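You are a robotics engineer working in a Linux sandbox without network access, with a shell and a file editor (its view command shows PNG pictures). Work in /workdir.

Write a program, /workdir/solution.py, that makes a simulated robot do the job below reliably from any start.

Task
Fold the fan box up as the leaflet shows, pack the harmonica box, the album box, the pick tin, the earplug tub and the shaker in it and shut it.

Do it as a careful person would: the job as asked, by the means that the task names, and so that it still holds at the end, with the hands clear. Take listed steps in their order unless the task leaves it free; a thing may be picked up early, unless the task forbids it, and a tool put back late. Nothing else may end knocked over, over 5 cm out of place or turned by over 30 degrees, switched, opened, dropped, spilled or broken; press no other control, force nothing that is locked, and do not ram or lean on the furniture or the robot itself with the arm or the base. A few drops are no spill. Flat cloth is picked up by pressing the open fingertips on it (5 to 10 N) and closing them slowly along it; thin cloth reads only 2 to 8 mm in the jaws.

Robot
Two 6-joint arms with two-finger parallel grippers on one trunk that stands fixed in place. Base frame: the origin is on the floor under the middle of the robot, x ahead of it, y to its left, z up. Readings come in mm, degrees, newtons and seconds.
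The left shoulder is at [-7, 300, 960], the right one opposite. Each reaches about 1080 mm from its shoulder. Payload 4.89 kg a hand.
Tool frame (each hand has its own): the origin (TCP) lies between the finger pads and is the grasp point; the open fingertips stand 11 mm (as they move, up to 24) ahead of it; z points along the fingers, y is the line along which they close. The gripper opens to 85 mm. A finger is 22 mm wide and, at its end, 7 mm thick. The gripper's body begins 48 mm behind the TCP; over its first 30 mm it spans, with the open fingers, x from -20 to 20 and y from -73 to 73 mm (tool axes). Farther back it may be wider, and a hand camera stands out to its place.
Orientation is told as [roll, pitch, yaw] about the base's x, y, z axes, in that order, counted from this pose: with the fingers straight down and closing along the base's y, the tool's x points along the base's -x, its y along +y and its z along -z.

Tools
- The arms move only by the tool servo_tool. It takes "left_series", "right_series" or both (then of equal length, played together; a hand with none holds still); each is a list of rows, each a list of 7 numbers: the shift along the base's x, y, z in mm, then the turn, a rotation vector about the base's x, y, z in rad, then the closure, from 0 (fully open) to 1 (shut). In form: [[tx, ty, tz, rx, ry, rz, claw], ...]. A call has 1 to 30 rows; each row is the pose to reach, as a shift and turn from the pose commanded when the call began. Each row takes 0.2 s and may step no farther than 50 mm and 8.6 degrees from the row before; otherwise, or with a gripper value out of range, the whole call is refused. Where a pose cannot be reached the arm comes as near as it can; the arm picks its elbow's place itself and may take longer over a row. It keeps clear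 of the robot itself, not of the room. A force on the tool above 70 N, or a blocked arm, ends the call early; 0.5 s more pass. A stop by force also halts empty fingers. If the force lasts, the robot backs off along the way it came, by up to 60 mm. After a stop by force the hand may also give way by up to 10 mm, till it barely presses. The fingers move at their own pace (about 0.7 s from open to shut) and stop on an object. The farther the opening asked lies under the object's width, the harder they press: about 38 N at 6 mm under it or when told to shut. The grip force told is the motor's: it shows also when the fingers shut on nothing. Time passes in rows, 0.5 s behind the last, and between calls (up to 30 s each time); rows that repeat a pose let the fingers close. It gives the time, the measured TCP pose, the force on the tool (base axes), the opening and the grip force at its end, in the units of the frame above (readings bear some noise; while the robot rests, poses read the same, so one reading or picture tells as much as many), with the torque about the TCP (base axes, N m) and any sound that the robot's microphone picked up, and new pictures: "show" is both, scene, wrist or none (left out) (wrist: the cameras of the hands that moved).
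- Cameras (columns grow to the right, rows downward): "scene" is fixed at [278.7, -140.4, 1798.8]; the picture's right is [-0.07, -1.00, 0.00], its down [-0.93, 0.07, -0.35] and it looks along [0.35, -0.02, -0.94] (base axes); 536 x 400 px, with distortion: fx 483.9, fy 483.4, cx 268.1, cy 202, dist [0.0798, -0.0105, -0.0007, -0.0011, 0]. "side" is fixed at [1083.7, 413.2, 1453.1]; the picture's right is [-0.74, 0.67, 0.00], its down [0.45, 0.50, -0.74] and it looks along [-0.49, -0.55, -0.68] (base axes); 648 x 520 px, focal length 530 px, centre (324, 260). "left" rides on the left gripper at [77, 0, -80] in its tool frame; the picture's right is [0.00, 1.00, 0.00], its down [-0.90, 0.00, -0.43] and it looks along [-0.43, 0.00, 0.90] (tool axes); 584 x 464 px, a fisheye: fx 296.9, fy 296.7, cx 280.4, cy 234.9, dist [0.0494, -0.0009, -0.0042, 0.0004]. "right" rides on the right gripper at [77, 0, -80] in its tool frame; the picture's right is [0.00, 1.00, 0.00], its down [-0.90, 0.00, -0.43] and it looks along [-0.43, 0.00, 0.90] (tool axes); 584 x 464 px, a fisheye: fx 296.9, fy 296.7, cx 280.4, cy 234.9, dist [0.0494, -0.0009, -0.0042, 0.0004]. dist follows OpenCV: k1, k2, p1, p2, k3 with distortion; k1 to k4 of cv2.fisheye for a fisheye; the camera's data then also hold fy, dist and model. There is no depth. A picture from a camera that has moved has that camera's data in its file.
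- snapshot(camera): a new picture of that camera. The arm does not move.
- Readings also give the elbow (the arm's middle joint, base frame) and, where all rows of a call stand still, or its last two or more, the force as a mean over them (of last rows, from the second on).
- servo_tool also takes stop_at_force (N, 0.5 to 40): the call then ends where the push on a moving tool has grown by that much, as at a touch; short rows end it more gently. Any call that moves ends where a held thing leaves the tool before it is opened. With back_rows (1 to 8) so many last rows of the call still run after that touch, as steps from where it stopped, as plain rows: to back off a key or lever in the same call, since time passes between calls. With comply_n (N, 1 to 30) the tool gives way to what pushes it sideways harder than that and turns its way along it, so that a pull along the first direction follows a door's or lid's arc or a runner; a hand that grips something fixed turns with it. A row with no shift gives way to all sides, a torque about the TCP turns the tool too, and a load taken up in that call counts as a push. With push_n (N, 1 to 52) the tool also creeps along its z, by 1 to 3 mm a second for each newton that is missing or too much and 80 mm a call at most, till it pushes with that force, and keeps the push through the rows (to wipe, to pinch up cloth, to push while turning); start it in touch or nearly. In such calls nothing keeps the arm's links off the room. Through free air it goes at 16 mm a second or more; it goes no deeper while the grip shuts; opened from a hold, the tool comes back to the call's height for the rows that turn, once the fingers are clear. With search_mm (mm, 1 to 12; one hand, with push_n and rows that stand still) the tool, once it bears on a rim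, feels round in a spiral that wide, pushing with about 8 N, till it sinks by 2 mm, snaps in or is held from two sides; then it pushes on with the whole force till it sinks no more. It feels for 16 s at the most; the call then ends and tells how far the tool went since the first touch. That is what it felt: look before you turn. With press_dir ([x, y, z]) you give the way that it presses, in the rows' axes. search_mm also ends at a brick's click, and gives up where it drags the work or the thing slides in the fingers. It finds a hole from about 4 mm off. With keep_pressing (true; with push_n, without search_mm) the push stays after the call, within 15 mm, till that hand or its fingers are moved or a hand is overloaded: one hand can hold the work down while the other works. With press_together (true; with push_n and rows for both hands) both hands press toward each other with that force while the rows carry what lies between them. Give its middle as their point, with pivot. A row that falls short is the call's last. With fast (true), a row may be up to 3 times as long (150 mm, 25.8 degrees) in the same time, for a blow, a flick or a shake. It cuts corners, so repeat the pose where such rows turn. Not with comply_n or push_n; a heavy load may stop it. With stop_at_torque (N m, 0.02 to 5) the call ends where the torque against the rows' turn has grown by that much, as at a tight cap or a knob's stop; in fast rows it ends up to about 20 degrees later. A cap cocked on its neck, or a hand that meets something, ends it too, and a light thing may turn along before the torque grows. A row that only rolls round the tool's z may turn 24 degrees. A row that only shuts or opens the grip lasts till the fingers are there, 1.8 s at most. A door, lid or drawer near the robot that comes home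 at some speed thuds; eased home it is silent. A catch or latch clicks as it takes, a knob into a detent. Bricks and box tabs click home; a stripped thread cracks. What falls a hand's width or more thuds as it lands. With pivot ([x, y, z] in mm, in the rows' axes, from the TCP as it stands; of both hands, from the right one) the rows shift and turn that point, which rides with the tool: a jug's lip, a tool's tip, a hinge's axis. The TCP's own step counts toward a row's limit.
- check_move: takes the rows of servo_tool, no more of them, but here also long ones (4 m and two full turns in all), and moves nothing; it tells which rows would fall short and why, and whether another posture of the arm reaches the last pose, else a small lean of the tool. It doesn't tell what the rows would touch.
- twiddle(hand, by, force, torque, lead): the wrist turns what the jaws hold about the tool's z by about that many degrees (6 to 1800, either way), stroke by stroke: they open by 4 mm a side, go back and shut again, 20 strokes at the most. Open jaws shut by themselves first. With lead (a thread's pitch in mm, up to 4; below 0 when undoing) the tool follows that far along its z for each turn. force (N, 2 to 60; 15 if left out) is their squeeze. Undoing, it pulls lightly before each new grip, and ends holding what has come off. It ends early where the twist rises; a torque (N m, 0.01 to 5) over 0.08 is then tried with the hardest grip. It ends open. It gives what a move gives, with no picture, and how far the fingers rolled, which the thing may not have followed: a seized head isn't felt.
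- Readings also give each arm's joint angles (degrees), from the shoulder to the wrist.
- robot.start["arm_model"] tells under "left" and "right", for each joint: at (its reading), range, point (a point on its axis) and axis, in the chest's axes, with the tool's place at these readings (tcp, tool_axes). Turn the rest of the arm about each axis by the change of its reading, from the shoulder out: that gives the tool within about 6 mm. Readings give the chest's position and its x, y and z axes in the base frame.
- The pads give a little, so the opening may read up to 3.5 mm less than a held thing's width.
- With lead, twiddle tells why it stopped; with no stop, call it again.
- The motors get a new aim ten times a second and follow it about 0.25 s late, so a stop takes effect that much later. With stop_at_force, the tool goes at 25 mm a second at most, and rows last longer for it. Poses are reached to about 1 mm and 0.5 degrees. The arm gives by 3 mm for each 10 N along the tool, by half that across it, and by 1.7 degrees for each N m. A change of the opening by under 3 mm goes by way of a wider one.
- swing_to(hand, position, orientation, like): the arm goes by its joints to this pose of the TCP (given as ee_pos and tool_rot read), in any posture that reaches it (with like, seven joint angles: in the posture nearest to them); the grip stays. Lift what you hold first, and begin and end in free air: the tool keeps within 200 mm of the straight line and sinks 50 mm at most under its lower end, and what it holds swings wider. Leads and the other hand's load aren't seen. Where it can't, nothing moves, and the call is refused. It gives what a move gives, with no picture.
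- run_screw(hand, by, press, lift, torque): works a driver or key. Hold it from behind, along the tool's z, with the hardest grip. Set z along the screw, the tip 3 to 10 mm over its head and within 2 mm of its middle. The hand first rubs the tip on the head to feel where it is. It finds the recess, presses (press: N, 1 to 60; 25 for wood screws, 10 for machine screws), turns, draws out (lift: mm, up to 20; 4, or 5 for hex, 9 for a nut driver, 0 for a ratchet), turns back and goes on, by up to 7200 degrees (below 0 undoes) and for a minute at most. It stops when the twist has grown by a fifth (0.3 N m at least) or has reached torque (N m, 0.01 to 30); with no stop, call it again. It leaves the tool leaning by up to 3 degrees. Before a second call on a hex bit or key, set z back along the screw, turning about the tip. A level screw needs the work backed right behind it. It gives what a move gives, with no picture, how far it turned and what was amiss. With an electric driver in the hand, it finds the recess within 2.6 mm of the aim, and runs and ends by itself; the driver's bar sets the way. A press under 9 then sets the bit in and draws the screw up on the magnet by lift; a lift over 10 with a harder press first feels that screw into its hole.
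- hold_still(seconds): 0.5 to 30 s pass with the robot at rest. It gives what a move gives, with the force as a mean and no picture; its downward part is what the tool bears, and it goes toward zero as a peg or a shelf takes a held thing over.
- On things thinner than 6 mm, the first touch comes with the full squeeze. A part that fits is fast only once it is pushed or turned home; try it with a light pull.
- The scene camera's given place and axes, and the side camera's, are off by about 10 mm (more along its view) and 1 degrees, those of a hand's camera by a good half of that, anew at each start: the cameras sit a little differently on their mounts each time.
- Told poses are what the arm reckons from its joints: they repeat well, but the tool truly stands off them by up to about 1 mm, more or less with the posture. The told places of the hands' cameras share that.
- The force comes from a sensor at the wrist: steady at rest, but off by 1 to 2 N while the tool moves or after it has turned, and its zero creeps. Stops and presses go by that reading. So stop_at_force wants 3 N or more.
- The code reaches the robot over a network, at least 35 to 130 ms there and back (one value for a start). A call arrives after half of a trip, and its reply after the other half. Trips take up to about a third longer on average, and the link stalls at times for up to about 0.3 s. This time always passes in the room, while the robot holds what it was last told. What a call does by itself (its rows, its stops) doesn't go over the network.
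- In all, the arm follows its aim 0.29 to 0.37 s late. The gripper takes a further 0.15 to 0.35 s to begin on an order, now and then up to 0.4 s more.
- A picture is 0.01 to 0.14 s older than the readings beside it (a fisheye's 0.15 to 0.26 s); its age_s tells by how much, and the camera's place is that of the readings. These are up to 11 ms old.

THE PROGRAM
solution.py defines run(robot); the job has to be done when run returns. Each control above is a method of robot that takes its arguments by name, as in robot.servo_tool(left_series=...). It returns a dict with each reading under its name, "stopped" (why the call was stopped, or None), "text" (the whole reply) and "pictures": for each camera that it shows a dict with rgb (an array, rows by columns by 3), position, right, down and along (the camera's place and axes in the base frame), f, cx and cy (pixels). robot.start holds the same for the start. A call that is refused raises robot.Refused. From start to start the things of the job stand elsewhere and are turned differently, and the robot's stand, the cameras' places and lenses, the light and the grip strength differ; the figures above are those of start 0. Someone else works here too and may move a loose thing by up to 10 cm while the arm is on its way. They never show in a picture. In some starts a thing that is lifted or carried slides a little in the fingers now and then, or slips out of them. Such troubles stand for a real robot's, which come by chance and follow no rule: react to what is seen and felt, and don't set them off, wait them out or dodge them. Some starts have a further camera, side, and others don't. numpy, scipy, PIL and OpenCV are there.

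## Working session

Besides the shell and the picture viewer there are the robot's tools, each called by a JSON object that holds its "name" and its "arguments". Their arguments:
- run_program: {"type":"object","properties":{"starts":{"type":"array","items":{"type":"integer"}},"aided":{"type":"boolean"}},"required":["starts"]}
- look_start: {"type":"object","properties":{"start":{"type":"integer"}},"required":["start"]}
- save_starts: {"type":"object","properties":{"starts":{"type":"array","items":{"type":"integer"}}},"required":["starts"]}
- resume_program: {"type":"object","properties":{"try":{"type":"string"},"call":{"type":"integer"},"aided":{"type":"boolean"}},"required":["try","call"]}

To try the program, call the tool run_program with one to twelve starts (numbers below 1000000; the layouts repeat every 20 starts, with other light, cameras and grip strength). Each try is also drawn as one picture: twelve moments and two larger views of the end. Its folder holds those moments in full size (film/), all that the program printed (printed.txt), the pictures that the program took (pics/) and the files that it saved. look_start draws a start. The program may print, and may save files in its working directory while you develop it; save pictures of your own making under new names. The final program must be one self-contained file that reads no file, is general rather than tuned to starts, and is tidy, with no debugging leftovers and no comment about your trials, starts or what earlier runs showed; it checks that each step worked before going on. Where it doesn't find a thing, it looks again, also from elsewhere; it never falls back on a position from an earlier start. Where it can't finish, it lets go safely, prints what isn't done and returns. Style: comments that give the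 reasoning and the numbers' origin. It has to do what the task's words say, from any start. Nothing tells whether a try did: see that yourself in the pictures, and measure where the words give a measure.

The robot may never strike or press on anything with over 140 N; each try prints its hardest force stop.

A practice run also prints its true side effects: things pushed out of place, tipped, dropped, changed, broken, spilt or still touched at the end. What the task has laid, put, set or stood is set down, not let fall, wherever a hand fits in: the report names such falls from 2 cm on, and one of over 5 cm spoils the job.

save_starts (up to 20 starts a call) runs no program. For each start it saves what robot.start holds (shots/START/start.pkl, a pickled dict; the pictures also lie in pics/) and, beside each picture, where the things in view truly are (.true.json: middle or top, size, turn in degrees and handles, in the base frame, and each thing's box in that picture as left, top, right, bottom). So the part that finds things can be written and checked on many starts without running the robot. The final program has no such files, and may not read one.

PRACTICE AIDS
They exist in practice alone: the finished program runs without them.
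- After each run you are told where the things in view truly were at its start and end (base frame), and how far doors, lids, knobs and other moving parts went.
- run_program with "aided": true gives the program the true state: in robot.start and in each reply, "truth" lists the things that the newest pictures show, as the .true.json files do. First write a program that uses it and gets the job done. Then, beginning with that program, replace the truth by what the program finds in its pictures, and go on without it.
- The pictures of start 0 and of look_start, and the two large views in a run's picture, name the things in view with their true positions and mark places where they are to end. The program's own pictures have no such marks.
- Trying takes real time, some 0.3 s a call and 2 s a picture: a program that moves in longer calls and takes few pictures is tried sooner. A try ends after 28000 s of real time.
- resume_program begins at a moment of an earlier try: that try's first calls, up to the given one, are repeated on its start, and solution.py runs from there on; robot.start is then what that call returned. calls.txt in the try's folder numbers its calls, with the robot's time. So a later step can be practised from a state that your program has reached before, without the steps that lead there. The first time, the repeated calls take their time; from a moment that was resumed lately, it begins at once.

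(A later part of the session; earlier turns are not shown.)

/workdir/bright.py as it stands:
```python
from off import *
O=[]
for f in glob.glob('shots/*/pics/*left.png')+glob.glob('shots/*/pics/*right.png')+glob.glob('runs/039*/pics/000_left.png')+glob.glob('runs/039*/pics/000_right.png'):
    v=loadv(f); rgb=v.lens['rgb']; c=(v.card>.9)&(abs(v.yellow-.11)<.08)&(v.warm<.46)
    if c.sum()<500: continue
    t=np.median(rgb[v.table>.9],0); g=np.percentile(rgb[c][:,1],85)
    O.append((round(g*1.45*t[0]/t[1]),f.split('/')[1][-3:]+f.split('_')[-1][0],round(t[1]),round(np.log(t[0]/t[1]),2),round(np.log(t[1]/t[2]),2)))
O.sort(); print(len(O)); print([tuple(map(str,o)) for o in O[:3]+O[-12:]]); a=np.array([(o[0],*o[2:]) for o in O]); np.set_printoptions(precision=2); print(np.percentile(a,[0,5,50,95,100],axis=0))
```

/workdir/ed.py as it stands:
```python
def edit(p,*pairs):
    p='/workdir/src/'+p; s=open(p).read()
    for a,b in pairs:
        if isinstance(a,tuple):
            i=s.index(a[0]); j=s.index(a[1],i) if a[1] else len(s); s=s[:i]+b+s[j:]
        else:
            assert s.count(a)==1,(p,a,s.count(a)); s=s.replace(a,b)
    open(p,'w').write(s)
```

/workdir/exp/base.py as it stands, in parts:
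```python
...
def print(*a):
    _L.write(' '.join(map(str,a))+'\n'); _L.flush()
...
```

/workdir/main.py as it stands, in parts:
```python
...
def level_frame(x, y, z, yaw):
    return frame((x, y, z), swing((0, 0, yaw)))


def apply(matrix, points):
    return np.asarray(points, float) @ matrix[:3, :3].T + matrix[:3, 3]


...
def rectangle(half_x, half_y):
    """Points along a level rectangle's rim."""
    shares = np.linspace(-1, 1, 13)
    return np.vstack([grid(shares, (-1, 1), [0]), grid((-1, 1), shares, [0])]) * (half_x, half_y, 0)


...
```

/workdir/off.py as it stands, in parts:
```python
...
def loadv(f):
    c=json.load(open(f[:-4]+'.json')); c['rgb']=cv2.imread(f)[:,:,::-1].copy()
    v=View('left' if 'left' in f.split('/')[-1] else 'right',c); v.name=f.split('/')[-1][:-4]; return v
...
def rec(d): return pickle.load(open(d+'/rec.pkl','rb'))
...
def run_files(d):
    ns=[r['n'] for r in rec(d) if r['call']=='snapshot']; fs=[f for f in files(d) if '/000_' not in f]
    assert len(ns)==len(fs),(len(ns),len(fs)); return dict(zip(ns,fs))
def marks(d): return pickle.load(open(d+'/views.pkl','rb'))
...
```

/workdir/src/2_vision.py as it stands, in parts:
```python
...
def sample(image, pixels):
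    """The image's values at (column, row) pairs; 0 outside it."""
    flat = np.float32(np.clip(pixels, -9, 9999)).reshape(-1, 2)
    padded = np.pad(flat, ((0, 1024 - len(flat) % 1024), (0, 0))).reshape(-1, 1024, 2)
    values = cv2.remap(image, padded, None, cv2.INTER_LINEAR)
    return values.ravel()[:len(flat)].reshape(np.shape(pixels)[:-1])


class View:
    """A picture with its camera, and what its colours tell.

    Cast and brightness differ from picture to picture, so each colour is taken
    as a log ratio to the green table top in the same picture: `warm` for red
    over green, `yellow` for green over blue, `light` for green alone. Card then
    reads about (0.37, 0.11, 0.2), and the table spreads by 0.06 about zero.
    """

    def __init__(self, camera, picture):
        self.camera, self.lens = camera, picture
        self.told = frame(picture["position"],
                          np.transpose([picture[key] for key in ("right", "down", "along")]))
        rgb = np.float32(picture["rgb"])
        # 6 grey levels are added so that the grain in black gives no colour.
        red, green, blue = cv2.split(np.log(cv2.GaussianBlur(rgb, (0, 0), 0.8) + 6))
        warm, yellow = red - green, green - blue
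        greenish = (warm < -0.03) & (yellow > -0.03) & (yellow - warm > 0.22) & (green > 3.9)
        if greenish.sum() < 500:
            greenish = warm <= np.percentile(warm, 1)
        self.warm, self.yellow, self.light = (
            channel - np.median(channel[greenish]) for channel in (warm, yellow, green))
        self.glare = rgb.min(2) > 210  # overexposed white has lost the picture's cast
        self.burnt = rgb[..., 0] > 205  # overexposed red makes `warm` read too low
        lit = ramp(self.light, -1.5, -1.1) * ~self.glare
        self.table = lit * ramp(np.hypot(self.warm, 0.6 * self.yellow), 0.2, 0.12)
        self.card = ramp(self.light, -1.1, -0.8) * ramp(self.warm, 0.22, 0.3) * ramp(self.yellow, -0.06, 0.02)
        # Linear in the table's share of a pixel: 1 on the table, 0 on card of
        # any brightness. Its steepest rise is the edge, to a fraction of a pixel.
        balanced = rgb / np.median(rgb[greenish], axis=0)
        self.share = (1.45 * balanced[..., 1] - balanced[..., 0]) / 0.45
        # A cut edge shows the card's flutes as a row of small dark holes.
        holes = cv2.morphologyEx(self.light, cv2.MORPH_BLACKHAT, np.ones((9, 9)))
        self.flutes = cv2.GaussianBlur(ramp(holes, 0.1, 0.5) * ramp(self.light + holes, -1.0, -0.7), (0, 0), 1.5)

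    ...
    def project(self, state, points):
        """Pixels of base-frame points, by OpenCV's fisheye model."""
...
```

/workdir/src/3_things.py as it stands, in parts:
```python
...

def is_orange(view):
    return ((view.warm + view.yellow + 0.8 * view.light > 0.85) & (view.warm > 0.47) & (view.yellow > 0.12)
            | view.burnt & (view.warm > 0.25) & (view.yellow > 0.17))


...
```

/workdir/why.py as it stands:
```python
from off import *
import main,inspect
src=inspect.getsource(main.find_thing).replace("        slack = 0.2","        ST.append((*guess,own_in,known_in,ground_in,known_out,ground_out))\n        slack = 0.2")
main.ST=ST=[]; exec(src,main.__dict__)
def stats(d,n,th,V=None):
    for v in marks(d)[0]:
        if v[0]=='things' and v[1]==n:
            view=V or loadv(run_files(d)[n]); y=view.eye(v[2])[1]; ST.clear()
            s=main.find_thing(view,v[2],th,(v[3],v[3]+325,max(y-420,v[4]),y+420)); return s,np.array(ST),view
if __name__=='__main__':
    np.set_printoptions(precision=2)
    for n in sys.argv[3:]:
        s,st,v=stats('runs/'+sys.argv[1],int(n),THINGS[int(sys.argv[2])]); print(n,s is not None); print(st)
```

View /workdir/view/a.png

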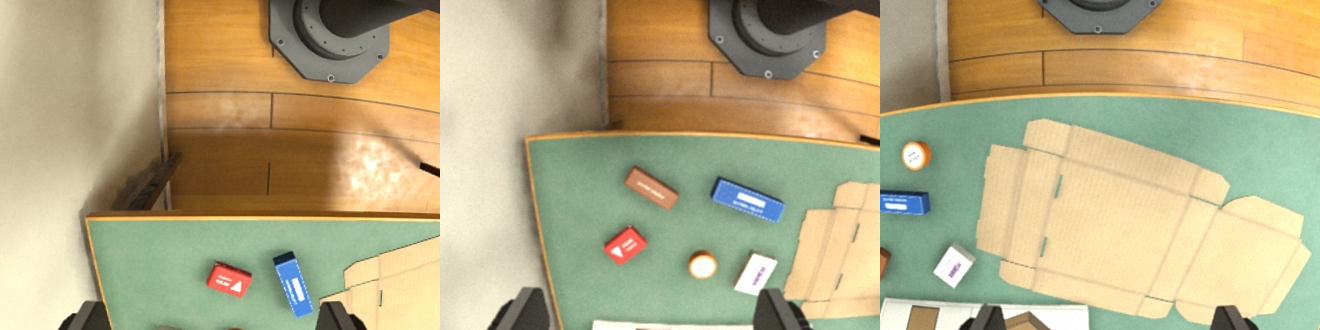

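```bash
cd /workdir && python3 - <<'E'
from ed import edit
edit('2_vision.py',
('''class View:
''','''def log_colours(rgb):
    """Red over green, green over blue, and green; 6 is added so that grain in black has no colour."""
    red, green, blue = cv2.split(np.log(cv2.GaussianBlur(rgb, (0, 0), 0.8) + 6))
    return red - green, green - blue, green


class View:
'''),
(("        # 6 grey levels are added","        lit = ramp"),'''        warm, yellow, light = log_colours(rgb)
        greenish = (warm < -0.03) & (yellow > -0.03) & (yellow - warm > 0.22) & (light > 3.9)
        if greenish.sum() < 500:
            greenish = warm <= np.percentile(warm, 1)
        green = np.median(rgb[greenish], axis=0)
        self.glare = rgb.min(2) > 210  # overexposed white has lost the picture's cast
        self.bright = rgb[..., 0] > 205
        # Overexposed card has its red cut off; that is made up from its green.
        card_red = 1.45 * green[0] * rgb[..., 1] / green[1]
        cut_off = (rgb[..., 0] > 245) & (rgb[..., 1] / green[1] > rgb[..., 2] / green[2])
        rgb[..., 0] = np.maximum(rgb[..., 0], card_red * cut_off)
        self.warm, self.yellow, self.light = (part - np.median(part[greenish]) for part in log_colours(rgb))
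'''),
('''        balanced = rgb / np.median(rgb[greenish], axis=0)
        self.share = (1.45 * balanced[..., 1] - balanced[..., 0]) / 0.45
''','''        self.share = (card_red - rgb[..., 0]) / (0.45 * green[0])
'''))
edit('3_things.py',("view.burnt","view.bright"),
("def is_orange(view):\n",'def is_orange(view):\n    """Card in shade comes near it; where the picture is bright, it pales."""\n'))
E
./build dev.py; OMP_NUM_THREADS=1 python3 gain.py 039_start59 039_start53 039_start57 039_start47 039_start58 030_start5
```

```text
030_start5 [110. 135. 101.] 69/0.82 | 69/0.81 | 70/0.80 | 43/0.62 | 69/0.84 | 69/0.81
039_start47 [ 89. 113.  88.] 79/0.87 | 80/0.85 | 80/0.85 | 47/0.83 | 79/0.87 | 79/0.85
039_start53 [117. 142. 116.] 64/0.81 | 64/0.73 | 64/0.81 | 39/0.78 | 64/0.77 alb | 64/0.74
039_start57 [108. 138. 113.] 65/0.95 | 65/0.95 | 63/0.93 | 48/0.94 | 65/0.92 | 65/0.95
039_start58 [71. 95. 82.] 73/0.82 | 73/0.84 | 73/0.82 | 73/0.82 | 73/0.82 | 73/0.83
039_start59 [121. 139. 106.] 68/0.79 | 70/0.75 alb | 70/0.79 | 50/0.79 | 70/0.82 earB albB ear alb | 70/0.75
```

```bash
cd /workdir && python3 - <<'E'
from why import *
import re
np.set_printoptions(precision=2)
for d in ['039_start59','039_start53','039_start57','039_start58','030_start5','030_start14']:
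    d='runs/'+d; R={r['n']:r for r in rec(d)}; F=run_files(d); L=open(d+'/log.txt').read()
    last=int(re.findall(r'THINGS (\d+) pack',L)[-1]); out=[]
    for n in (35,last):
        st=[v[2] for v in marks(d)[0] if v[0]=='things' and v[1]==n][0]; v=loadv(F[n]); x=[t for t in R[n]['truth'] if t['name']=='album box'][0]
        P=apply(level_frame(*x['centre'][:2],x['centre'][2]+9,x['yaw']),rectangle(30,18)); p=v.project(st,P)
        out+=[np.percentile(sample(v.warm,p),[20,80]),np.percentile(sample(v.yellow,p),[20,80]),[int(np.median(sample(np.float32(v.lens['rgb'][...,i]),p))) for i in range(3)]]
    print(d[5:],*out)
E
```

```text
039_start59 [0.12 0.12] [-0.26 -0.22] [254, 254, 253] [0.18 0.22] [-0.15 -0.1 ] [253, 239, 212]
039_start53 [0.2  0.21] [-0.19 -0.18] [254, 247, 241] [0.18 0.23] [-0.2  -0.13] [254, 252, 246]
039_start57 [0.23 0.23] [-0.19 -0.16] [254, 254, 252] [0.23 0.24] [-0.19 -0.09] [254, 253, 245]
039_start58 [0.25 0.25] [-0.09 -0.08] [192, 196, 184] [0.25 0.26] [-0.09 -0.08] [197, 202, 189]
030_start5 [0.18 0.19] [-0.17 -0.16] [243, 243, 219] [0.18 0.23] [-0.17 -0.1 ] [233, 230, 202]
030_start14 [0.25 0.26] [-0.13 -0.11] [239, 243, 231] [0.26 0.26] [-0.1  -0.08] [209, 213, 198]
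```

```bash
cd /workdir && python3 - <<'E'
from ed import edit
edit('2_vision.py',
(("        self.glare = rgb.min(2)","        self.warm, self.yellow, self.light"),'''        # Overexposure cuts off red first. White then loses the picture's cast;
        # card stays yellower than the table, and its red is made up from its green.
        self.bright, cut_off = rgb[..., 0] > 205, rgb[..., 0] > 245
        yellowish = rgb[..., 1] / green[1] > rgb[..., 2] / green[2]
        self.glare = ~yellowish & (rgb.min(2) > np.where(cut_off, 180, 210))
        card_red = 1.45 * green[0] * rgb[..., 1] / green[1]
        rgb[..., 0] = np.maximum(rgb[..., 0], card_red * (cut_off & yellowish))
'''))
E
./build dev.py; OMP_NUM_THREADS=1 python3 gain.py 039_start59 039_start53 039_start57 030_start5
```

```text
030_start5 [110. 135. 101.] 69/0.82 | 69/0.81 | 70/0.80 | 47/0.84 | 69/0.84 | 69/0.81
039_start53 [117. 142. 116.] 64/0.81 | 64/0.73 | 64/0.81 | 39/0.78 | 64/0.77 | 64/0.74
039_start57 [108. 138. 113.] 65/0.95 | 65/0.95 | 63/0.93 | 48/0.94 | 65/0.92 | 65/0.95
039_start59 [121. 139. 106.] 68/0.79 | 70/0.75 alb | 70/0.79 | 50/0.79 | 70/0.82 | 70/0.75
```

{"name": "run_program", "arguments": {"starts": [507,519,512,514,34,532,524,529], "aided": true}}

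```text
start 507: the program ran to its end; ended at 662 s after 300 calls; force stops 0; side effects: none; picture: runs/042_start507/film.png
truly, at the start (base frame, mm): fan box middle [634.0, -21.0, 741.0], turned 16.0 degrees; harmonica box middle [571.0, -282.0, 751.0], turned 23.0 degrees; fan box inside top [633.0, -19.0, 743.0], turned 16.0 degrees; album box middle [687.0, -465.0, 749.0], turned -104.0 degrees; pick tin middle [560.0, -379.0, 749.0], turned -113.0 degrees; earplug tub middle [682.0, -368.0, 750.0], turned -139.0 degrees; shaker middle [730.0, -258.0, 751.0], turned -90.0 degrees; fan box left back ear middle [490.0, 63.0, 741.0], turned to 0.0 degrees (shut 90.0, open 0.0); fan box back wall middle [601.0, 95.0, 741.0], turned to -0.0 degrees (shut 90.0, open 0.0); fan box left side middle [522.0, -53.0, 741.0], turned to 0.0 degrees (shut 90.0, open 0.0); fan box lid middle [569.0, 206.0, 741.0], turned to 0.0 degrees (shut 90.0, open 0.0); fan box left lid wing middle [466.0, 181.0, 741.0], turned to 0.0 degrees (shut 90.0, open 0.0); fan box right back ear middle [712.0, 126.0, 741.0], turned to 0.0 degrees (shut 90.0, open 0.0); fan box right side middle [745.0, 11.0, 741.0], turned to 0.0 degrees (shut 90.0, open 0.0); fan box front wall middle [667.0, -137.0, 741.0], turned to -0.0 degrees (shut 90.0, open 0.0); fan box left front ear middle [556.0, -170.0, 741.0], turned to -0.0 degrees (shut 90.0, open 0.0)
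truly, at the end (base frame, mm): fan box middle [579.0, -32.0, 741.0], turned -1.0 degrees; harmonica box middle [564.0, 35.0, 754.0], turned -1.0 degrees; fan box inside top [579.0, -30.0, 743.0], turned -1.0 degrees; album box middle [541.0, -64.0, 752.0], turned -1.0 degrees; pick tin middle [622.0, -69.0, 752.0], turned -1.0 degrees; earplug tub middle [632.0, -9.0, 753.0], turned -140.0 degrees; shaker middle [547.0, -11.0, 754.0], turned -1.0 degrees; fan box wall top middle [578.0, -126.0, 790.0], turned to 84.6 degrees (shut 90.0, open 0.0); fan box front wall middle [578.0, -129.0, 766.0], turned to 89.4 degrees (shut 90.0, open 0.0); fan box inner wall middle [578.0, -122.0, 767.0], turned to 94.5 degrees (shut 90.0, open 0.0); fan box lid flap middle [578.0, -118.0, 765.0], turned to 88.9 degrees (shut 90.0, open 0.0); fan box left front ear middle [516.0, -125.0, 766.0], turned to 89.6 degrees (shut 90.0, open 0.0); fan box right front ear middle [641.0, -126.0, 766.0], turned to 89.6 degrees (shut 90.0, open 0.0); fan box lid middle [579.0, -27.0, 787.0], turned to 91.4 degrees (shut 90.0, open 0.0); fan box left back ear middle [515.0, 62.0, 766.0], turned to 89.6 degrees (shut 90.0, open 0.0); fan box back wall middle [580.0, 64.0, 766.0], turned to 90.0 degrees (shut 90.0, open 0.0)
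truly, parts that move: fan box left back ear turns from 90 (shut) to 0 (open) degrees: 0 at the start, -69.9 to 163.2 on the way, 89.6 at the end; fan box back wall turns from 90 (shut) to 0 (open) degrees: -0 at the start, -0.2 to 90.6 on the way, 90 at the end; fan box left side turns from 90 (shut) to 0 (open) degrees: 0 at the start, 0 to 158.1 on the way, 89.2 at the end; fan box lid turns from 90 (shut) to 0 (open) degrees: 0 at the start, -0.8 to 91.4 on the way, 91.4 at the end; fan box left lid wing turns from 90 (shut) to 0 (open) degrees: 0 at the start, -0.1 to 159.5 on the way, 93.1 at the end; fan box right back ear turns from 90 (shut) to 0 (open) degrees: 0 at the start, -61.4 to 163.2 on the way, 89.7 at the end; fan box right side turns from 90 (shut) to 0 (open) degrees: 0 at the start, 0 to 155.5 on the way, 89.2 at the end; fan box front wall turns from 90 (shut) to 0 (open) degrees: -0 at the start, -0.1 to 91.1 on the way, 89.4 at the end
The fan box is folded, packed and shut.

start 519: the program ran to its end; ended at 692 s after 305 calls; force stops 0; side effects: none; picture: runs/042_start519/film.png
truly, at the start (base frame, mm): fan box middle [566.0, 29.0, 741.0], turned -2.0 degrees; harmonica box middle [457.0, -267.0, 751.0], turned 71.0 degrees; fan box inside top [566.0, 31.0, 743.0], turned -2.0 degrees; album box middle [582.0, -239.0, 749.0], turned -18.0 degrees; pick tin middle [531.0, -445.0, 749.0], turned 130.0 degrees; earplug tub middle [563.0, -327.0, 750.0], turned -104.0 degrees; shaker middle [441.0, -404.0, 751.0], turned 57.0 degrees; fan box right side middle [682.0, 24.0, 741.0], turned to 0.0 degrees (shut 90.0, open 0.0); fan box right front ear middle [677.0, -98.0, 741.0], turned to -0.0 degrees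 (shut 90.0, open 0.0); fan box right back ear middle [686.0, 144.0, 741.0], turned to 0.0 degrees (shut 90.0, open 0.0); fan box front wall middle [562.0, -92.0, 741.0], turned to -0.0 degrees (shut 90.0, open 0.0); fan box back wall middle [571.0, 150.0, 741.0], turned to -0.0 degrees (shut 90.0, open 0.0); fan box wall top middle [561.0, -119.0, 741.0], turned to -0.0 degrees (shut 90.0, open 0.0); fan box inner wall middle [560.0, -146.0, 741.0], turned to 0.0 degrees (shut 90.0, open 0.0); fan box left side middle [451.0, 33.0, 741.0], turned to 0.0 degrees (shut 90.0, open 0.0); fan box left front ear middle [446.0, -89.0, 741.0], turned to -0.0 degrees (shut 90.0, open 0.0)
truly, at the end (base frame, mm): fan box middle [478.0, -29.0, 741.0], turned 0.0 degrees; harmonica box middle [460.0, 39.0, 754.0], turned 180.0 degrees; fan box inside top [478.0, -27.0, 743.0], turned 0.0 degrees; album box middle [440.0, -62.0, 752.0], turned 0.0 degrees; pick tin middle [520.0, -65.0, 752.0], turned 180.0 degrees; earplug tub middle [530.0, -5.0, 753.0], turned -104.0 degrees; shaker middle [450.0, -9.0, 754.0], turned 0.0 degrees; fan box wall top middle [477.0, -122.0, 790.0], turned to 86.4 degrees (shut 90.0, open 0.0); fan box front wall middle [477.0, -126.0, 766.0], turned to 89.4 degrees (shut 90.0, open 0.0); fan box inner wall middle [477.0, -119.0, 766.0], turned to 92.8 degrees (shut 90.0, open 0.0); fan box lid flap middle [477.0, -115.0, 763.0], turned to 87.0 degrees (shut 90.0, open 0.0); fan box left front ear middle [414.0, -122.0, 766.0], turned to 89.6 degrees (shut 90.0, open 0.0); fan box right front ear middle [539.0, -123.0, 766.0], turned to 89.6 degrees (shut 90.0, open 0.0); fan box lid middle [478.0, -23.0, 786.0], turned to 93.0 degrees (shut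 90.0, open 0.0); fan box left back ear middle [413.0, 65.0, 766.0], turned to 89.5 degrees (shut 90.0, open 0.0); fan box back wall middle [478.0, 68.0, 766.0], turned to 89.1 degrees (shut 90.0, open 0.0)
truly, parts that move: fan box right side turns from 90 (shut) to 0 (open) degrees: 0 at the start, 0 to 157.7 on the way, 89.5 at the end; fan box right front ear turns from 90 (shut) to 0 (open) degrees: -0 at the start, -68.5 to 162.1 on the way, 89.6 at the end; fan box right back ear turns from 90 (shut) to 0 (open) degrees: 0 at the start, -68.5 to 163.8 on the way, 89.5 at the end; fan box front wall turns from 90 (shut) to 0 (open) degrees: -0 at the start, -0.1 to 90.6 on the way, 89.4 at the end; fan box back wall turns from 90 (shut) to 0 (open) degrees: -0 at the start, -0.2 to 90.6 on the way, 89.1 at the end; fan box wall top turns from 90 (shut) to 0 (open) degrees: -0 at the start, -0.5 to 92.9 on the way, 86.4 at the end; fan box inner wall turns from 90 (shut) to 0 (open) degrees: 0 at the start, 0 to 129.8 on the way, 92.8 at the end; fan box left side turns from 90 (shut) to 0 (open) degrees: 0 at the start, 0 to 159.4 on the way, 89.5 at the end
The fan box is folded, packed and shut.

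start 512: the program ran to its end; ended at 687 s after 297 calls; force stops 0; side effects: none; picture: runs/042_start512/film.png
truly, at the start (base frame, mm): fan box middle [789.0, -48.0, 741.0], turned -8.0 degrees; harmonica box middle [849.0, -438.0, 751.0], turned 178.0 degrees; fan box inside top [789.0, -46.0, 743.0], turned -8.0 degrees; album box middle [754.0, -318.0, 749.0], turned 85.0 degrees; pick tin middle [672.0, -298.0, 749.0], turned -51.0 degrees; earplug tub middle [858.0, -294.0, 750.0], turned -162.0 degrees; shaker middle [715.0, -450.0, 751.0], turned 136.0 degrees; fan box left back ear middle [692.0, 88.0, 741.0], turned to 0.0 degrees (shut 90.0, open 0.0); fan box left side middle [675.0, -31.0, 741.0], turned to 0.0 degrees (shut 90.0, open 0.0); fan box left lid wing middle [719.0, 204.0, 741.0], turned to 0.0 degrees (shut 90.0, open 0.0); fan box back wall middle [806.0, 72.0, 741.0], turned to -0.0 degrees (shut 90.0, open 0.0); fan box left front ear middle [657.0, -153.0, 741.0], turned to -0.0 degrees (shut 90.0, open 0.0); fan box lid middle [823.0, 186.0, 741.0], turned to 0.0 degrees (shut 90.0, open 0.0)
truly, at the end (base frame, mm): fan box middle [717.0, -34.0, 741.0], turned 0.0 degrees; harmonica box middle [702.0, 35.0, 754.0], turned 178.0 degrees; fan box inside top [717.0, -32.0, 743.0], turned 0.0 degrees; album box middle [681.0, -67.0, 752.0], turned 179.0 degrees; pick tin middle [762.0, -70.0, 752.0], turned 0.0 degrees; earplug tub middle [768.0, -12.0, 753.0], turned -162.0 degrees; shaker middle [688.0, -11.0, 754.0], turned 179.0 degrees; fan box wall top middle [716.0, -128.0, 790.0], turned to 83.1 degrees (shut 90.0, open 0.0); fan box front wall middle [716.0, -131.0, 766.0], turned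 to 89.4 degrees (shut 90.0, open 0.0); fan box inner wall middle [716.0, -124.0, 767.0], turned to 96.0 degrees (shut 90.0, open 0.0); fan box lid flap middle [716.0, -120.0, 766.0], turned to 87.3 degrees (shut 90.0, open 0.0); fan box left front ear middle [653.0, -127.0, 766.0], turned to 89.6 degrees (shut 90.0, open 0.0); fan box right front ear middle [778.0, -128.0, 766.0], turned to 89.6 degrees (shut 90.0, open 0.0); fan box lid middle [717.0, -28.0, 787.0], turned to 92.7 degrees (shut 90.0, open 0.0); fan box left back ear middle [653.0, 60.0, 766.0], turned to 89.5 degrees (shut 90.0, open 0.0); fan box back wall middle [717.0, 63.0, 766.0], turned to 88.6 degrees (shut 90.0, open 0.0)
truly, parts that move: fan box left back ear turns from 90 (shut) to 0 (open) degrees: 0 at the start, -70.9 to 163.1 on the way, 89.5 at the end; fan box left side turns from 90 (shut) to 0 (open) degrees: 0 at the start, 0 to 158.4 on the way, 89.1 at the end; fan box left lid wing turns from 90 (shut) to 0 (open) degrees: 0 at the start, -0.5 to 158.9 on the way, 93.1 at the end; fan box back wall turns from 90 (shut) to 0 (open) degrees: -0 at the start, -0.3 to 90.6 on the way, 88.6 at the end; fan box left front ear turns from 90 (shut) to 0 (open) degrees: -0 at the start, -70.9 to 163 on the way, 89.6 at the end; fan box lid turns from 90 (shut) to 0 (open) degrees: 0 at the start, -0.9 to 92.7 on the way, 92.7 at the end; fan box right back ear turns from 90 (shut) to 0 (open) degrees: 0 at the start, -48.2 to 163.9 on the way, 90.4 at the end; fan box right side turns from 90 (shut) to 0 (open) degrees: 0 at the start, 0 to 151.8 on the way, 89 at the end
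The fan box is folded, packed and shut.

start 514: the program ran to its end; ended at 679 s after 299 calls; force stops 0; side effects: none; picture: runs/042_start514/film.png
truly, at the start (base frame, mm): fan box middle [669.0, 19.0, 741.0], turned -17.0 degrees; harmonica box middle [609.0, -318.0, 751.0], turned -95.0 degrees; fan box inside top [669.0, 21.0, 743.0], turned -17.0 degrees; album box middle [726.0, -240.0, 749.0], turned -43.0 degrees; pick tin middle [533.0, -405.0, 749.0], turned -6.0 degrees; earplug tub middle [536.0, -267.0, 750.0], turned 110.0 degrees; shaker middle [732.0, -410.0, 751.0], turned -40.0 degrees; fan box left side middle [558.0, 52.0, 741.0], turned to 0.0 degrees (shut 90.0, open 0.0); fan box left front ear middle [523.0, -65.0, 741.0], turned to -0.0 degrees (shut 90.0, open 0.0); fan box front wall middle [634.0, -96.0, 741.0], turned to -0.0 degrees (shut 90.0, open 0.0); fan box wall top middle [627.0, -123.0, 741.0], turned to -0.0 degrees (shut 90.0, open 0.0); fan box left back ear middle [592.0, 167.0, 741.0], turned to 0.0 degrees (shut 90.0, open 0.0); fan box inner wall middle [619.0, -148.0, 741.0], turned to 0.0 degrees (shut 90.0, open 0.0); fan box back wall middle [703.0, 135.0, 741.0], turned to -0.0 degrees (shut 90.0, open 0.0); fan box right side middle [780.0, -13.0, 741.0], turned to 0.0 degrees (shut 90.0, open 0.0); fan box right front ear middle [745.0, -131.0, 741.0], turned to -0.0 degrees (shut 90.0, open 0.0)
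truly, at the end (base frame, mm): fan box middle [577.0, -31.0, 741.0], turned -1.0 degrees; harmonica box middle [560.0, 36.0, 754.0], turned -1.0 degrees; fan box inside top [577.0, -30.0, 743.0], turned -1.0 degrees; album box middle [540.0, -65.0, 752.0], turned 0.0 degrees; pick tin middle [622.0, -67.0, 752.0], turned -1.0 degrees; earplug tub middle [629.0, -10.0, 753.0], turned 110.0 degrees; shaker middle [548.0, -11.0, 754.0], turned -1.0 degrees; fan box wall top middle [576.0, -125.0, 790.0], turned to 84.6 degrees (shut 90.0, open 0.0); fan box front wall middle [576.0, -128.0, 766.0], turned to 89.4 degrees (shut 90.0, open 0.0); fan box inner wall middle [576.0, -121.0, 767.0], turned to 94.5 degrees (shut 90.0, open 0.0); fan box lid flap middle [576.0, -117.0, 764.0], turned to 87.7 degrees (shut 90.0, open 0.0); fan box left front ear middle [513.0, -124.0, 766.0], turned to 89.6 degrees (shut 90.0, open 0.0); fan box right front ear middle [638.0, -125.0, 766.0], turned to 89.6 degrees (shut 90.0, open 0.0); fan box lid middle [577.0, -26.0, 787.0], turned to 92.4 degrees (shut 90.0, open 0.0); fan box left back ear middle [513.0, 63.0, 766.0], turned to 89.5 degrees (shut 90.0, open 0.0); fan box back wall middle [578.0, 66.0, 766.0], turned to 89.3 degrees (shut 90.0, open 0.0)
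truly, parts that move: fan box left side turns from 90 (shut) to 0 (open) degrees: 0 at the start, 0 to 158.6 on the way, 89.2 at the end; fan box left front ear turns from 90 (shut) to 0 (open) degrees: -0 at the start, -71.6 to 164.2 on the way, 89.6 at the end; fan box front wall turns from 90 (shut) to 0 (open) degrees: -0 at the start, -0.1 to 90.6 on the way, 89.4 at the end; fan box wall top turns from 90 (shut) to 0 (open) degrees: -0 at the start, -0 to 90.7 on the way, 84.6 at the end; fan box left back ear turns from 90 (shut) to 0 (open) degrees: 0 at the start, -71.6 to 162.1 on the way, 89.5 at the end; fan box inner wall turns from 90 (shut) to 0 (open) degrees: 0 at the start, 0 to 126.8 on the way, 94.5 at the end; fan box back wall turns from 90 (shut) to 0 (open) degrees: -0 at the start, -0.2 to 90.6 on the way, 89.3 at the end; fan box right side turns from 90 (shut) to 0 (open) degrees: 0 at the start, 0 to 155.6 on the way, 89.2 at the end
The fan box is folded, packed and shut.

start 34: the program ran to its end; ended at 721 s after 327 calls; force stops 0; side effects: none; picture: runs/042_start34/film.png
truly, at the start (base frame, mm): fan box middle [669.0, 19.0, 741.0], turned -17.0 degrees; harmonica box middle [608.0, -318.0, 751.0], turned -95.0 degrees; fan box inside top [669.0, 21.0, 743.0], turned -17.0 degrees; album box middle [726.0, -240.0, 749.0], turned -43.0 degrees; pick tin middle [533.0, -405.0, 749.0], turned -6.0 degrees; earplug tub middle [536.0, -267.0, 750.0], turned 110.0 degrees; shaker middle [732.0, -410.0, 751.0], turned -40.0 degrees; fan box left back ear middle [592.0, 167.0, 741.0], turned to 0.0 degrees (shut 90.0, open 0.0); fan box left side middle [558.0, 52.0, 741.0], turned to 0.0 degrees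 (shut 90.0, open 0.0); fan box back wall middle [703.0, 135.0, 741.0], turned to -0.0 degrees (shut 90.0, open 0.0); fan box left lid wing middle [635.0, 279.0, 741.0], turned to 0.0 degrees (shut 90.0, open 0.0); fan box left front ear middle [523.0, -65.0, 741.0], turned to -0.0 degrees (shut 90.0, open 0.0); fan box lid middle [736.0, 246.0, 741.0], turned to 0.0 degrees (shut 90.0, open 0.0); fan box front wall middle [634.0, -97.0, 741.0], turned to -0.0 degrees (shut 90.0, open 0.0); fan box right back ear middle [814.0, 102.0, 741.0], turned to 0.0 degrees (shut 90.0, open 0.0); fan box right side middle [780.0, -14.0, 741.0], turned to 0.0 degrees (shut 90.0, open 0.0)
truly, at the end (base frame, mm): fan box middle [581.0, -33.0, 741.0], turned -1.0 degrees; harmonica box middle [566.0, 36.0, 754.0], turned -1.0 degrees; fan box inside top [581.0, -31.0, 743.0], turned -1.0 degrees; album box middle [545.0, -68.0, 752.0], turned -1.0 degrees; pick tin middle [625.0, -70.0, 752.0], turned -1.0 degrees; earplug tub middle [634.0, -10.0, 753.0], turned 110.0 degrees; shaker middle [551.0, -11.0, 754.0], turned -1.0 degrees; fan box wall top middle [580.0, -126.0, 790.0], turned to 84.5 degrees (shut 90.0, open 0.0); fan box front wall middle [580.0, -129.0, 766.0], turned to 89.4 degrees (shut 90.0, open 0.0); fan box inner wall middle [580.0, -122.0, 767.0], turned to 94.6 degrees (shut 90.0, open 0.0); fan box lid flap middle [580.0, -118.0, 765.0], turned to 87.6 degrees (shut 90.0, open 0.0); fan box left front ear middle [518.0, -125.0, 766.0], turned to 89.6 degrees (shut 90.0, open 0.0); fan box right front ear middle [643.0, -127.0, 766.0], turned to 89.6 degrees (shut 90.0, open 0.0); fan box lid middle [581.0, -27.0, 787.0], turned to 92.4 degrees (shut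 90.0, open 0.0); fan box left back ear middle [518.0, 62.0, 766.0], turned to 89.5 degrees (shut 90.0, open 0.0); fan box back wall middle [583.0, 64.0, 766.0], turned to 89.0 degrees (shut 90.0, open 0.0)
truly, parts that move: fan box left back ear turns from 90 (shut) to 0 (open) degrees: 0 at the start, -71 to 163.5 on the way, 89.5 at the end; fan box left side turns from 90 (shut) to 0 (open) degrees: 0 at the start, 0 to 158.5 on the way, 89.2 at the end; fan box back wall turns from 90 (shut) to 0 (open) degrees: -0 at the start, -0.2 to 90.6 on the way, 89 at the end; fan box left lid wing turns from 90 (shut) to 0 (open) degrees: 0 at the start, 0 to 159.8 on the way, 93.4 at the end; fan box left front ear turns from 90 (shut) to 0 (open) degrees: -0 at the start, -71 to 163.4 on the way, 89.6 at the end; fan box lid turns from 90 (shut) to 0 (open) degrees: 0 at the start, -0.8 to 92.4 on the way, 92.4 at the end; fan box front wall turns from 90 (shut) to 0 (open) degrees: -0 at the start, -0.1 to 90.6 on the way, 89.4 at the end; fan box right back ear turns from 90 (shut) to 0 (open) degrees: 0 at the start, -68 to 163.1 on the way, 89.6 at the end
The fan box is folded, packed and shut.

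start 532: the program ran to its end; ended at 43 s after 25 calls; force stops 1, the hardest at 70 N; side effects: none; picture: runs/042_start532/film.png
truly, at the start (base frame, mm): fan box middle [789.0, -48.0, 741.0], turned -8.0 degrees; harmonica box middle [849.0, -438.0, 751.0], turned 178.0 degrees; fan box inside top [789.0, -46.0, 743.0], turned -8.0 degrees; album box middle [754.0, -318.0, 749.0], turned 85.0 degrees; pick tin middle [672.0, -298.0, 749.0], turned -51.0 degrees; earplug tub middle [858.0, -294.0, 750.0], turned -162.0 degrees; shaker middle [715.0, -450.0, 751.0], turned 136.0 degrees; fan box left side middle [675.0, -31.0, 741.0], turned to 0.0 degrees (shut 90.0, open 0.0); fan box left back ear middle [692.0, 88.0, 741.0], turned to 0.0 degrees (shut 90.0, open 0.0); fan box left front ear middle [657.0, -153.0, 741.0], turned to -0.0 degrees (shut 90.0, open 0.0); fan box back wall middle [806.0, 72.0, 741.0], turned to -0.0 degrees (shut 90.0, open 0.0); fan box left lid wing middle [719.0, 204.0, 741.0], turned to 0.0 degrees (shut 90.0, open 0.0); fan box front wall middle [772.0, -168.0, 741.0], turned to -0.0 degrees (shut 90.0, open 0.0); fan box wall top middle [768.0, -195.0, 741.0], turned to -0.0 degrees (shut 90.0, open 0.0); fan box lid middle [823.0, 186.0, 741.0], turned to 0.0 degrees (shut 90.0, open 0.0); fan box inner wall middle [764.0, -221.0, 741.0], turned to 0.0 degrees (shut 90.0, open 0.0)
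truly, at the end (base frame, mm): fan box middle [793.0, -49.0, 741.0], turned -9.0 degrees; harmonica box middle [849.0, -438.0, 751.0], turned 178.0 degrees; fan box inside top [794.0, -48.0, 743.0], turned -9.0 degrees; album box middle [754.0, -318.0, 749.0], turned 85.0 degrees; pick tin middle [672.0, -298.0, 749.0], turned -51.0 degrees; earplug tub middle [858.0, -294.0, 750.0], turned -162.0 degrees; shaker middle [715.0, -450.0, 751.0], turned 136.0 degrees; fan box left side middle [679.0, -32.0, 742.0], turned to 0.0 degrees (shut 90.0, open 0.0); fan box front wall middle [775.0, -169.0, 742.0], turned to 0.2 degrees (shut 90.0, open 0.0); fan box right side middle [908.0, -67.0, 742.0], turned to 0.1 degrees (shut 90.0, open 0.0); fan box wall top middle [771.0, -196.0, 742.0], turned to -0.0 degrees (shut 90.0, open 0.0); fan box left back ear middle [697.0, 87.0, 742.0], turned to 0.4 degrees (shut 90.0, open 0.0); fan box back wall middle [811.0, 70.0, 741.0], turned to 0.0 degrees (shut 90.0, open 0.0); fan box right front ear middle [889.0, -188.0, 742.0], turned to 0.2 degrees (shut 90.0, open 0.0); fan box inner wall middle [767.0, -223.0, 742.0], turned to -0.0 degrees (shut 90.0, open 0.0); fan box left front ear middle [661.0, -153.0, 742.0], turned to 0.2 degrees (shut 90.0, open 0.0)
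truly, parts that move: fan box left side turns from 90 (shut) to 0 (open) degrees: 0 at the start, 0 to 0.1 on the way, 0 at the end; fan box left back ear turns from 90 (shut) to 0 (open) degrees: 0 at the start, 0 to 0.4 on the way, 0.4 at the end; fan box left front ear turns from 90 (shut) to 0 (open) degrees: -0 at the start, -0 to 0.2 on the way, 0.2 at the end; fan box back wall turns from 90 (shut) to 0 (open) degrees: -0 at the start, -0 to 0.1 on the way, 0 at the end; fan box left lid wing turns from 90 (shut) to 0 (open) degrees: 0 at the start, 0 to 0 on the way, 0 at the end; fan box front wall turns from 90 (shut) to 0 (open) degrees: -0 at the start, -0 to 0.2 on the way, 0.2 at the end; fan box wall top turns from 90 (shut) to 0 (open) degrees: -0 at the start, -0 to -0 on the way, -0 at the end; fan box lid turns from 90 (shut) to 0 (open) degrees: 0 at the start, 0 to 0 on the way, 0 at the end
Stopped: a move was stopped in row 6 (right hand): the force on the tool passed its limit at 70 N (the readings are from after the stop); the commanded pose is now the measured one. Not done: fold the sides up; fold the ears in; fold the front wall up and roll it over; fold the wings and the flap up; fold the back wall up; pack the five things; shut the lid.

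start 524: the program ran to its end; ended at 670 s after 303 calls; force stops 0; side effects: none; picture: runs/042_start524/film.png
truly, at the start (base frame, mm): fan box middle [551.0, 7.0, 741.0], turned -2.0 degrees; harmonica box middle [550.0, -263.0, 751.0], turned -7.0 degrees; fan box inside top [551.0, 8.0, 743.0], turned -2.0 degrees; album box middle [619.0, -421.0, 749.0], turned -85.0 degrees; pick tin middle [672.0, -320.0, 749.0], turned 22.0 degrees; earplug tub middle [670.0, -224.0, 750.0], turned -150.0 degrees; shaker middle [526.0, -356.0, 751.0], turned -8.0 degrees; fan box front wall middle [546.0, -114.0, 741.0], turned to -0.0 degrees (shut 90.0, open 0.0); fan box right side middle [666.0, 2.0, 741.0], turned to 0.0 degrees (shut 90.0, open 0.0); fan box wall top middle [545.0, -141.0, 741.0], turned to -0.0 degrees (shut 90.0, open 0.0); fan box left side middle [435.0, 11.0, 741.0], turned to 0.0 degrees (shut 90.0, open 0.0); fan box right front ear middle [662.0, -120.0, 741.0], turned to -0.0 degrees (shut 90.0, open 0.0); fan box inner wall middle [544.0, -168.0, 741.0], turned to 0.0 degrees (shut 90.0, open 0.0); fan box back wall middle [555.0, 127.0, 741.0], turned to -0.0 degrees (shut 90.0, open 0.0); fan box left front ear middle [431.0, -111.0, 741.0], turned to -0.0 degrees (shut 90.0, open 0.0); fan box right back ear middle [671.0, 122.0, 741.0], turned to 0.0 degrees (shut 90.0, open 0.0)
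truly, at the end (base frame, mm): fan box middle [528.0, -34.0, 741.0], turned 0.0 degrees; harmonica box middle [513.0, 36.0, 754.0], turned -2.0 degrees; fan box inside top [528.0, -32.0, 743.0], turned 0.0 degrees; album box middle [490.0, -68.0, 752.0], turned -1.0 degrees; pick tin middle [569.0, -70.0, 752.0], turned 0.0 degrees; earplug tub middle [580.0, -13.0, 753.0], turned -151.0 degrees; shaker middle [498.0, -14.0, 754.0], turned 0.0 degrees; fan box wall top middle [527.0, -127.0, 790.0], turned to 86.0 degrees (shut 90.0, open 0.0); fan box front wall middle [527.0, -131.0, 766.0], turned to 89.4 degrees (shut 90.0, open 0.0); fan box inner wall middle [527.0, -123.0, 766.0], turned to 93.1 degrees (shut 90.0, open 0.0); fan box lid flap middle [527.0, -119.0, 764.0], turned to 87.3 degrees (shut 90.0, open 0.0); fan box left front ear middle [465.0, -127.0, 766.0], turned to 89.6 degrees (shut 90.0, open 0.0); fan box right front ear middle [590.0, -127.0, 766.0], turned to 89.6 degrees (shut 90.0, open 0.0); fan box lid middle [528.0, -28.0, 787.0], turned to 92.8 degrees (shut 90.0, open 0.0); fan box left back ear middle [464.0, 60.0, 766.0], turned to 89.5 degrees (shut 90.0, open 0.0); fan box back wall middle [528.0, 63.0, 766.0], turned to 89.0 degrees (shut 90.0, open 0.0)
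truly, parts that move: fan box front wall turns from 90 (shut) to 0 (open) degrees: -0 at the start, -0.1 to 90.6 on the way, 89.4 at the end; fan box right side turns from 90 (shut) to 0 (open) degrees: 0 at the start, 0 to 157.7 on the way, 89.4 at the end; fan box wall top turns from 90 (shut) to 0 (open) degrees: -0 at the start, -0 to 92.5 on the way, 86 at the end; fan box left side turns from 90 (shut) to 0 (open) degrees: 0 at the start, 0 to 159 on the way, 89.4 at the end; fan box right front ear turns from 90 (shut) to 0 (open) degrees: -0 at the start, -68.5 to 162.7 on the way, 89.6 at the end; fan box inner wall turns from 90 (shut) to 0 (open) degrees: 0 at the start, 0 to 127.3 on the way, 93.1 at the end; fan box back wall turns from 90 (shut) to 0 (open) degrees: -0 at the start, -0.2 to 90.6 on the way, 89 at the end; fan box left front ear turns from 90 (shut) to 0 (open) degrees: -0 at the start, -72.9 to 163 on the way, 89.6 at the end
The fan box is folded, packed and shut.

start 529: the program ran to its end; ended at 724 s after 307 calls; force stops 0; side effects: none; picture: runs/042_start529/film.png
truly, at the start (base frame, mm): fan box middle [541.0, -44.0, 741.0], turned -2.0 degrees; harmonica box middle [447.0, -297.0, 751.0], turned 11.0 degrees; fan box inside top [541.0, -42.0, 743.0], turned -2.0 degrees; album box middle [617.0, -437.0, 749.0], turned 7.0 degrees; pick tin middle [487.0, -365.0, 749.0], turned -3.0 degrees; earplug tub middle [423.0, -482.0, 750.0], turned -5.0 degrees; shaker middle [636.0, -288.0, 751.0], turned -133.0 degrees; fan box right side middle [656.0, -49.0, 741.0], turned to 0.0 degrees (shut 90.0, open 0.0); fan box front wall middle [536.0, -165.0, 741.0], turned to -0.0 degrees (shut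 90.0, open 0.0); fan box left side middle [425.0, -39.0, 741.0], turned to 0.0 degrees (shut 90.0, open 0.0); fan box back wall middle [546.0, 77.0, 741.0], turned to -0.0 degrees (shut 90.0, open 0.0); fan box wall top middle [534.0, -192.0, 741.0], turned to -0.0 degrees (shut 90.0, open 0.0); fan box right front ear middle [651.0, -171.0, 741.0], turned to -0.0 degrees (shut 90.0, open 0.0); fan box inner wall middle [533.0, -219.0, 741.0], turned to 0.0 degrees (shut 90.0, open 0.0); fan box right back ear middle [661.0, 71.0, 741.0], turned to 0.0 degrees (shut 90.0, open 0.0); fan box left front ear middle [420.0, -161.0, 741.0], turned to -0.0 degrees (shut 90.0, open 0.0)
truly, at the end (base frame, mm): fan box middle [476.0, -33.0, 741.0], turned -1.0 degrees; harmonica box middle [459.0, 34.0, 754.0], turned -1.0 degrees; fan box inside top [476.0, -31.0, 743.0], turned -1.0 degrees; album box middle [502.0, -71.0, 752.0], turned -1.0 degrees; pick tin middle [437.0, -72.0, 752.0], turned -1.0 degrees; earplug tub middle [529.0, -11.0, 753.0], turned -5.0 degrees; shaker middle [457.0, -27.0, 754.0], turned 180.0 degrees; fan box wall top middle [475.0, -126.0, 790.0], turned to 85.6 degrees (shut 90.0, open 0.0); fan box front wall middle [475.0, -129.0, 766.0], turned to 89.4 degrees (shut 90.0, open 0.0); fan box inner wall middle [475.0, -122.0, 766.0], turned to 93.5 degrees (shut 90.0, open 0.0); fan box lid flap middle [475.0, -118.0, 764.0], turned to 87.3 degrees (shut 90.0, open 0.0); fan box left front ear middle [413.0, -125.0, 766.0], turned to 89.6 degrees (shut 90.0, open 0.0); fan box right front ear middle [538.0, -127.0, 766.0], turned to 89.6 degrees (shut 90.0, open 0.0); fan box lid middle [476.0, -27.0, 787.0], turned to 92.7 degrees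 (shut 90.0, open 0.0); fan box left back ear middle [412.0, 62.0, 766.0], turned to 89.5 degrees (shut 90.0, open 0.0); fan box back wall middle [477.0, 64.0, 766.0], turned to 89.0 degrees (shut 90.0, open 0.0)
truly, parts that move: fan box right side turns from 90 (shut) to 0 (open) degrees: 0 at the start, 0 to 156.6 on the way, 89.3 at the end; fan box front wall turns from 90 (shut) to 0 (open) degrees: -0 at the start, -0.1 to 90.6 on the way, 89.4 at the end; fan box left side turns from 90 (shut) to 0 (open) degrees: 0 at the start, 0 to 158.7 on the way, 89.3 at the end; fan box back wall turns from 90 (shut) to 0 (open) degrees: -0 at the start, -0.2 to 90.6 on the way, 89 at the end; fan box wall top turns from 90 (shut) to 0 (open) degrees: -0 at the start, -0 to 91.7 on the way, 85.6 at the end; fan box right front ear turns from 90 (shut) to 0 (open) degrees: -0 at the start, -64.8 to 163.1 on the way, 89.6 at the end; fan box inner wall turns from 90 (shut) to 0 (open) degrees: 0 at the start, 0 to 125.6 on the way, 93.5 at the end; fan box right back ear turns from 90 (shut) to 0 (open) degrees: 0 at the start, -64.8 to 163.7 on the way, 89.8 at the end
The fan box is folded, packed and shut.
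```

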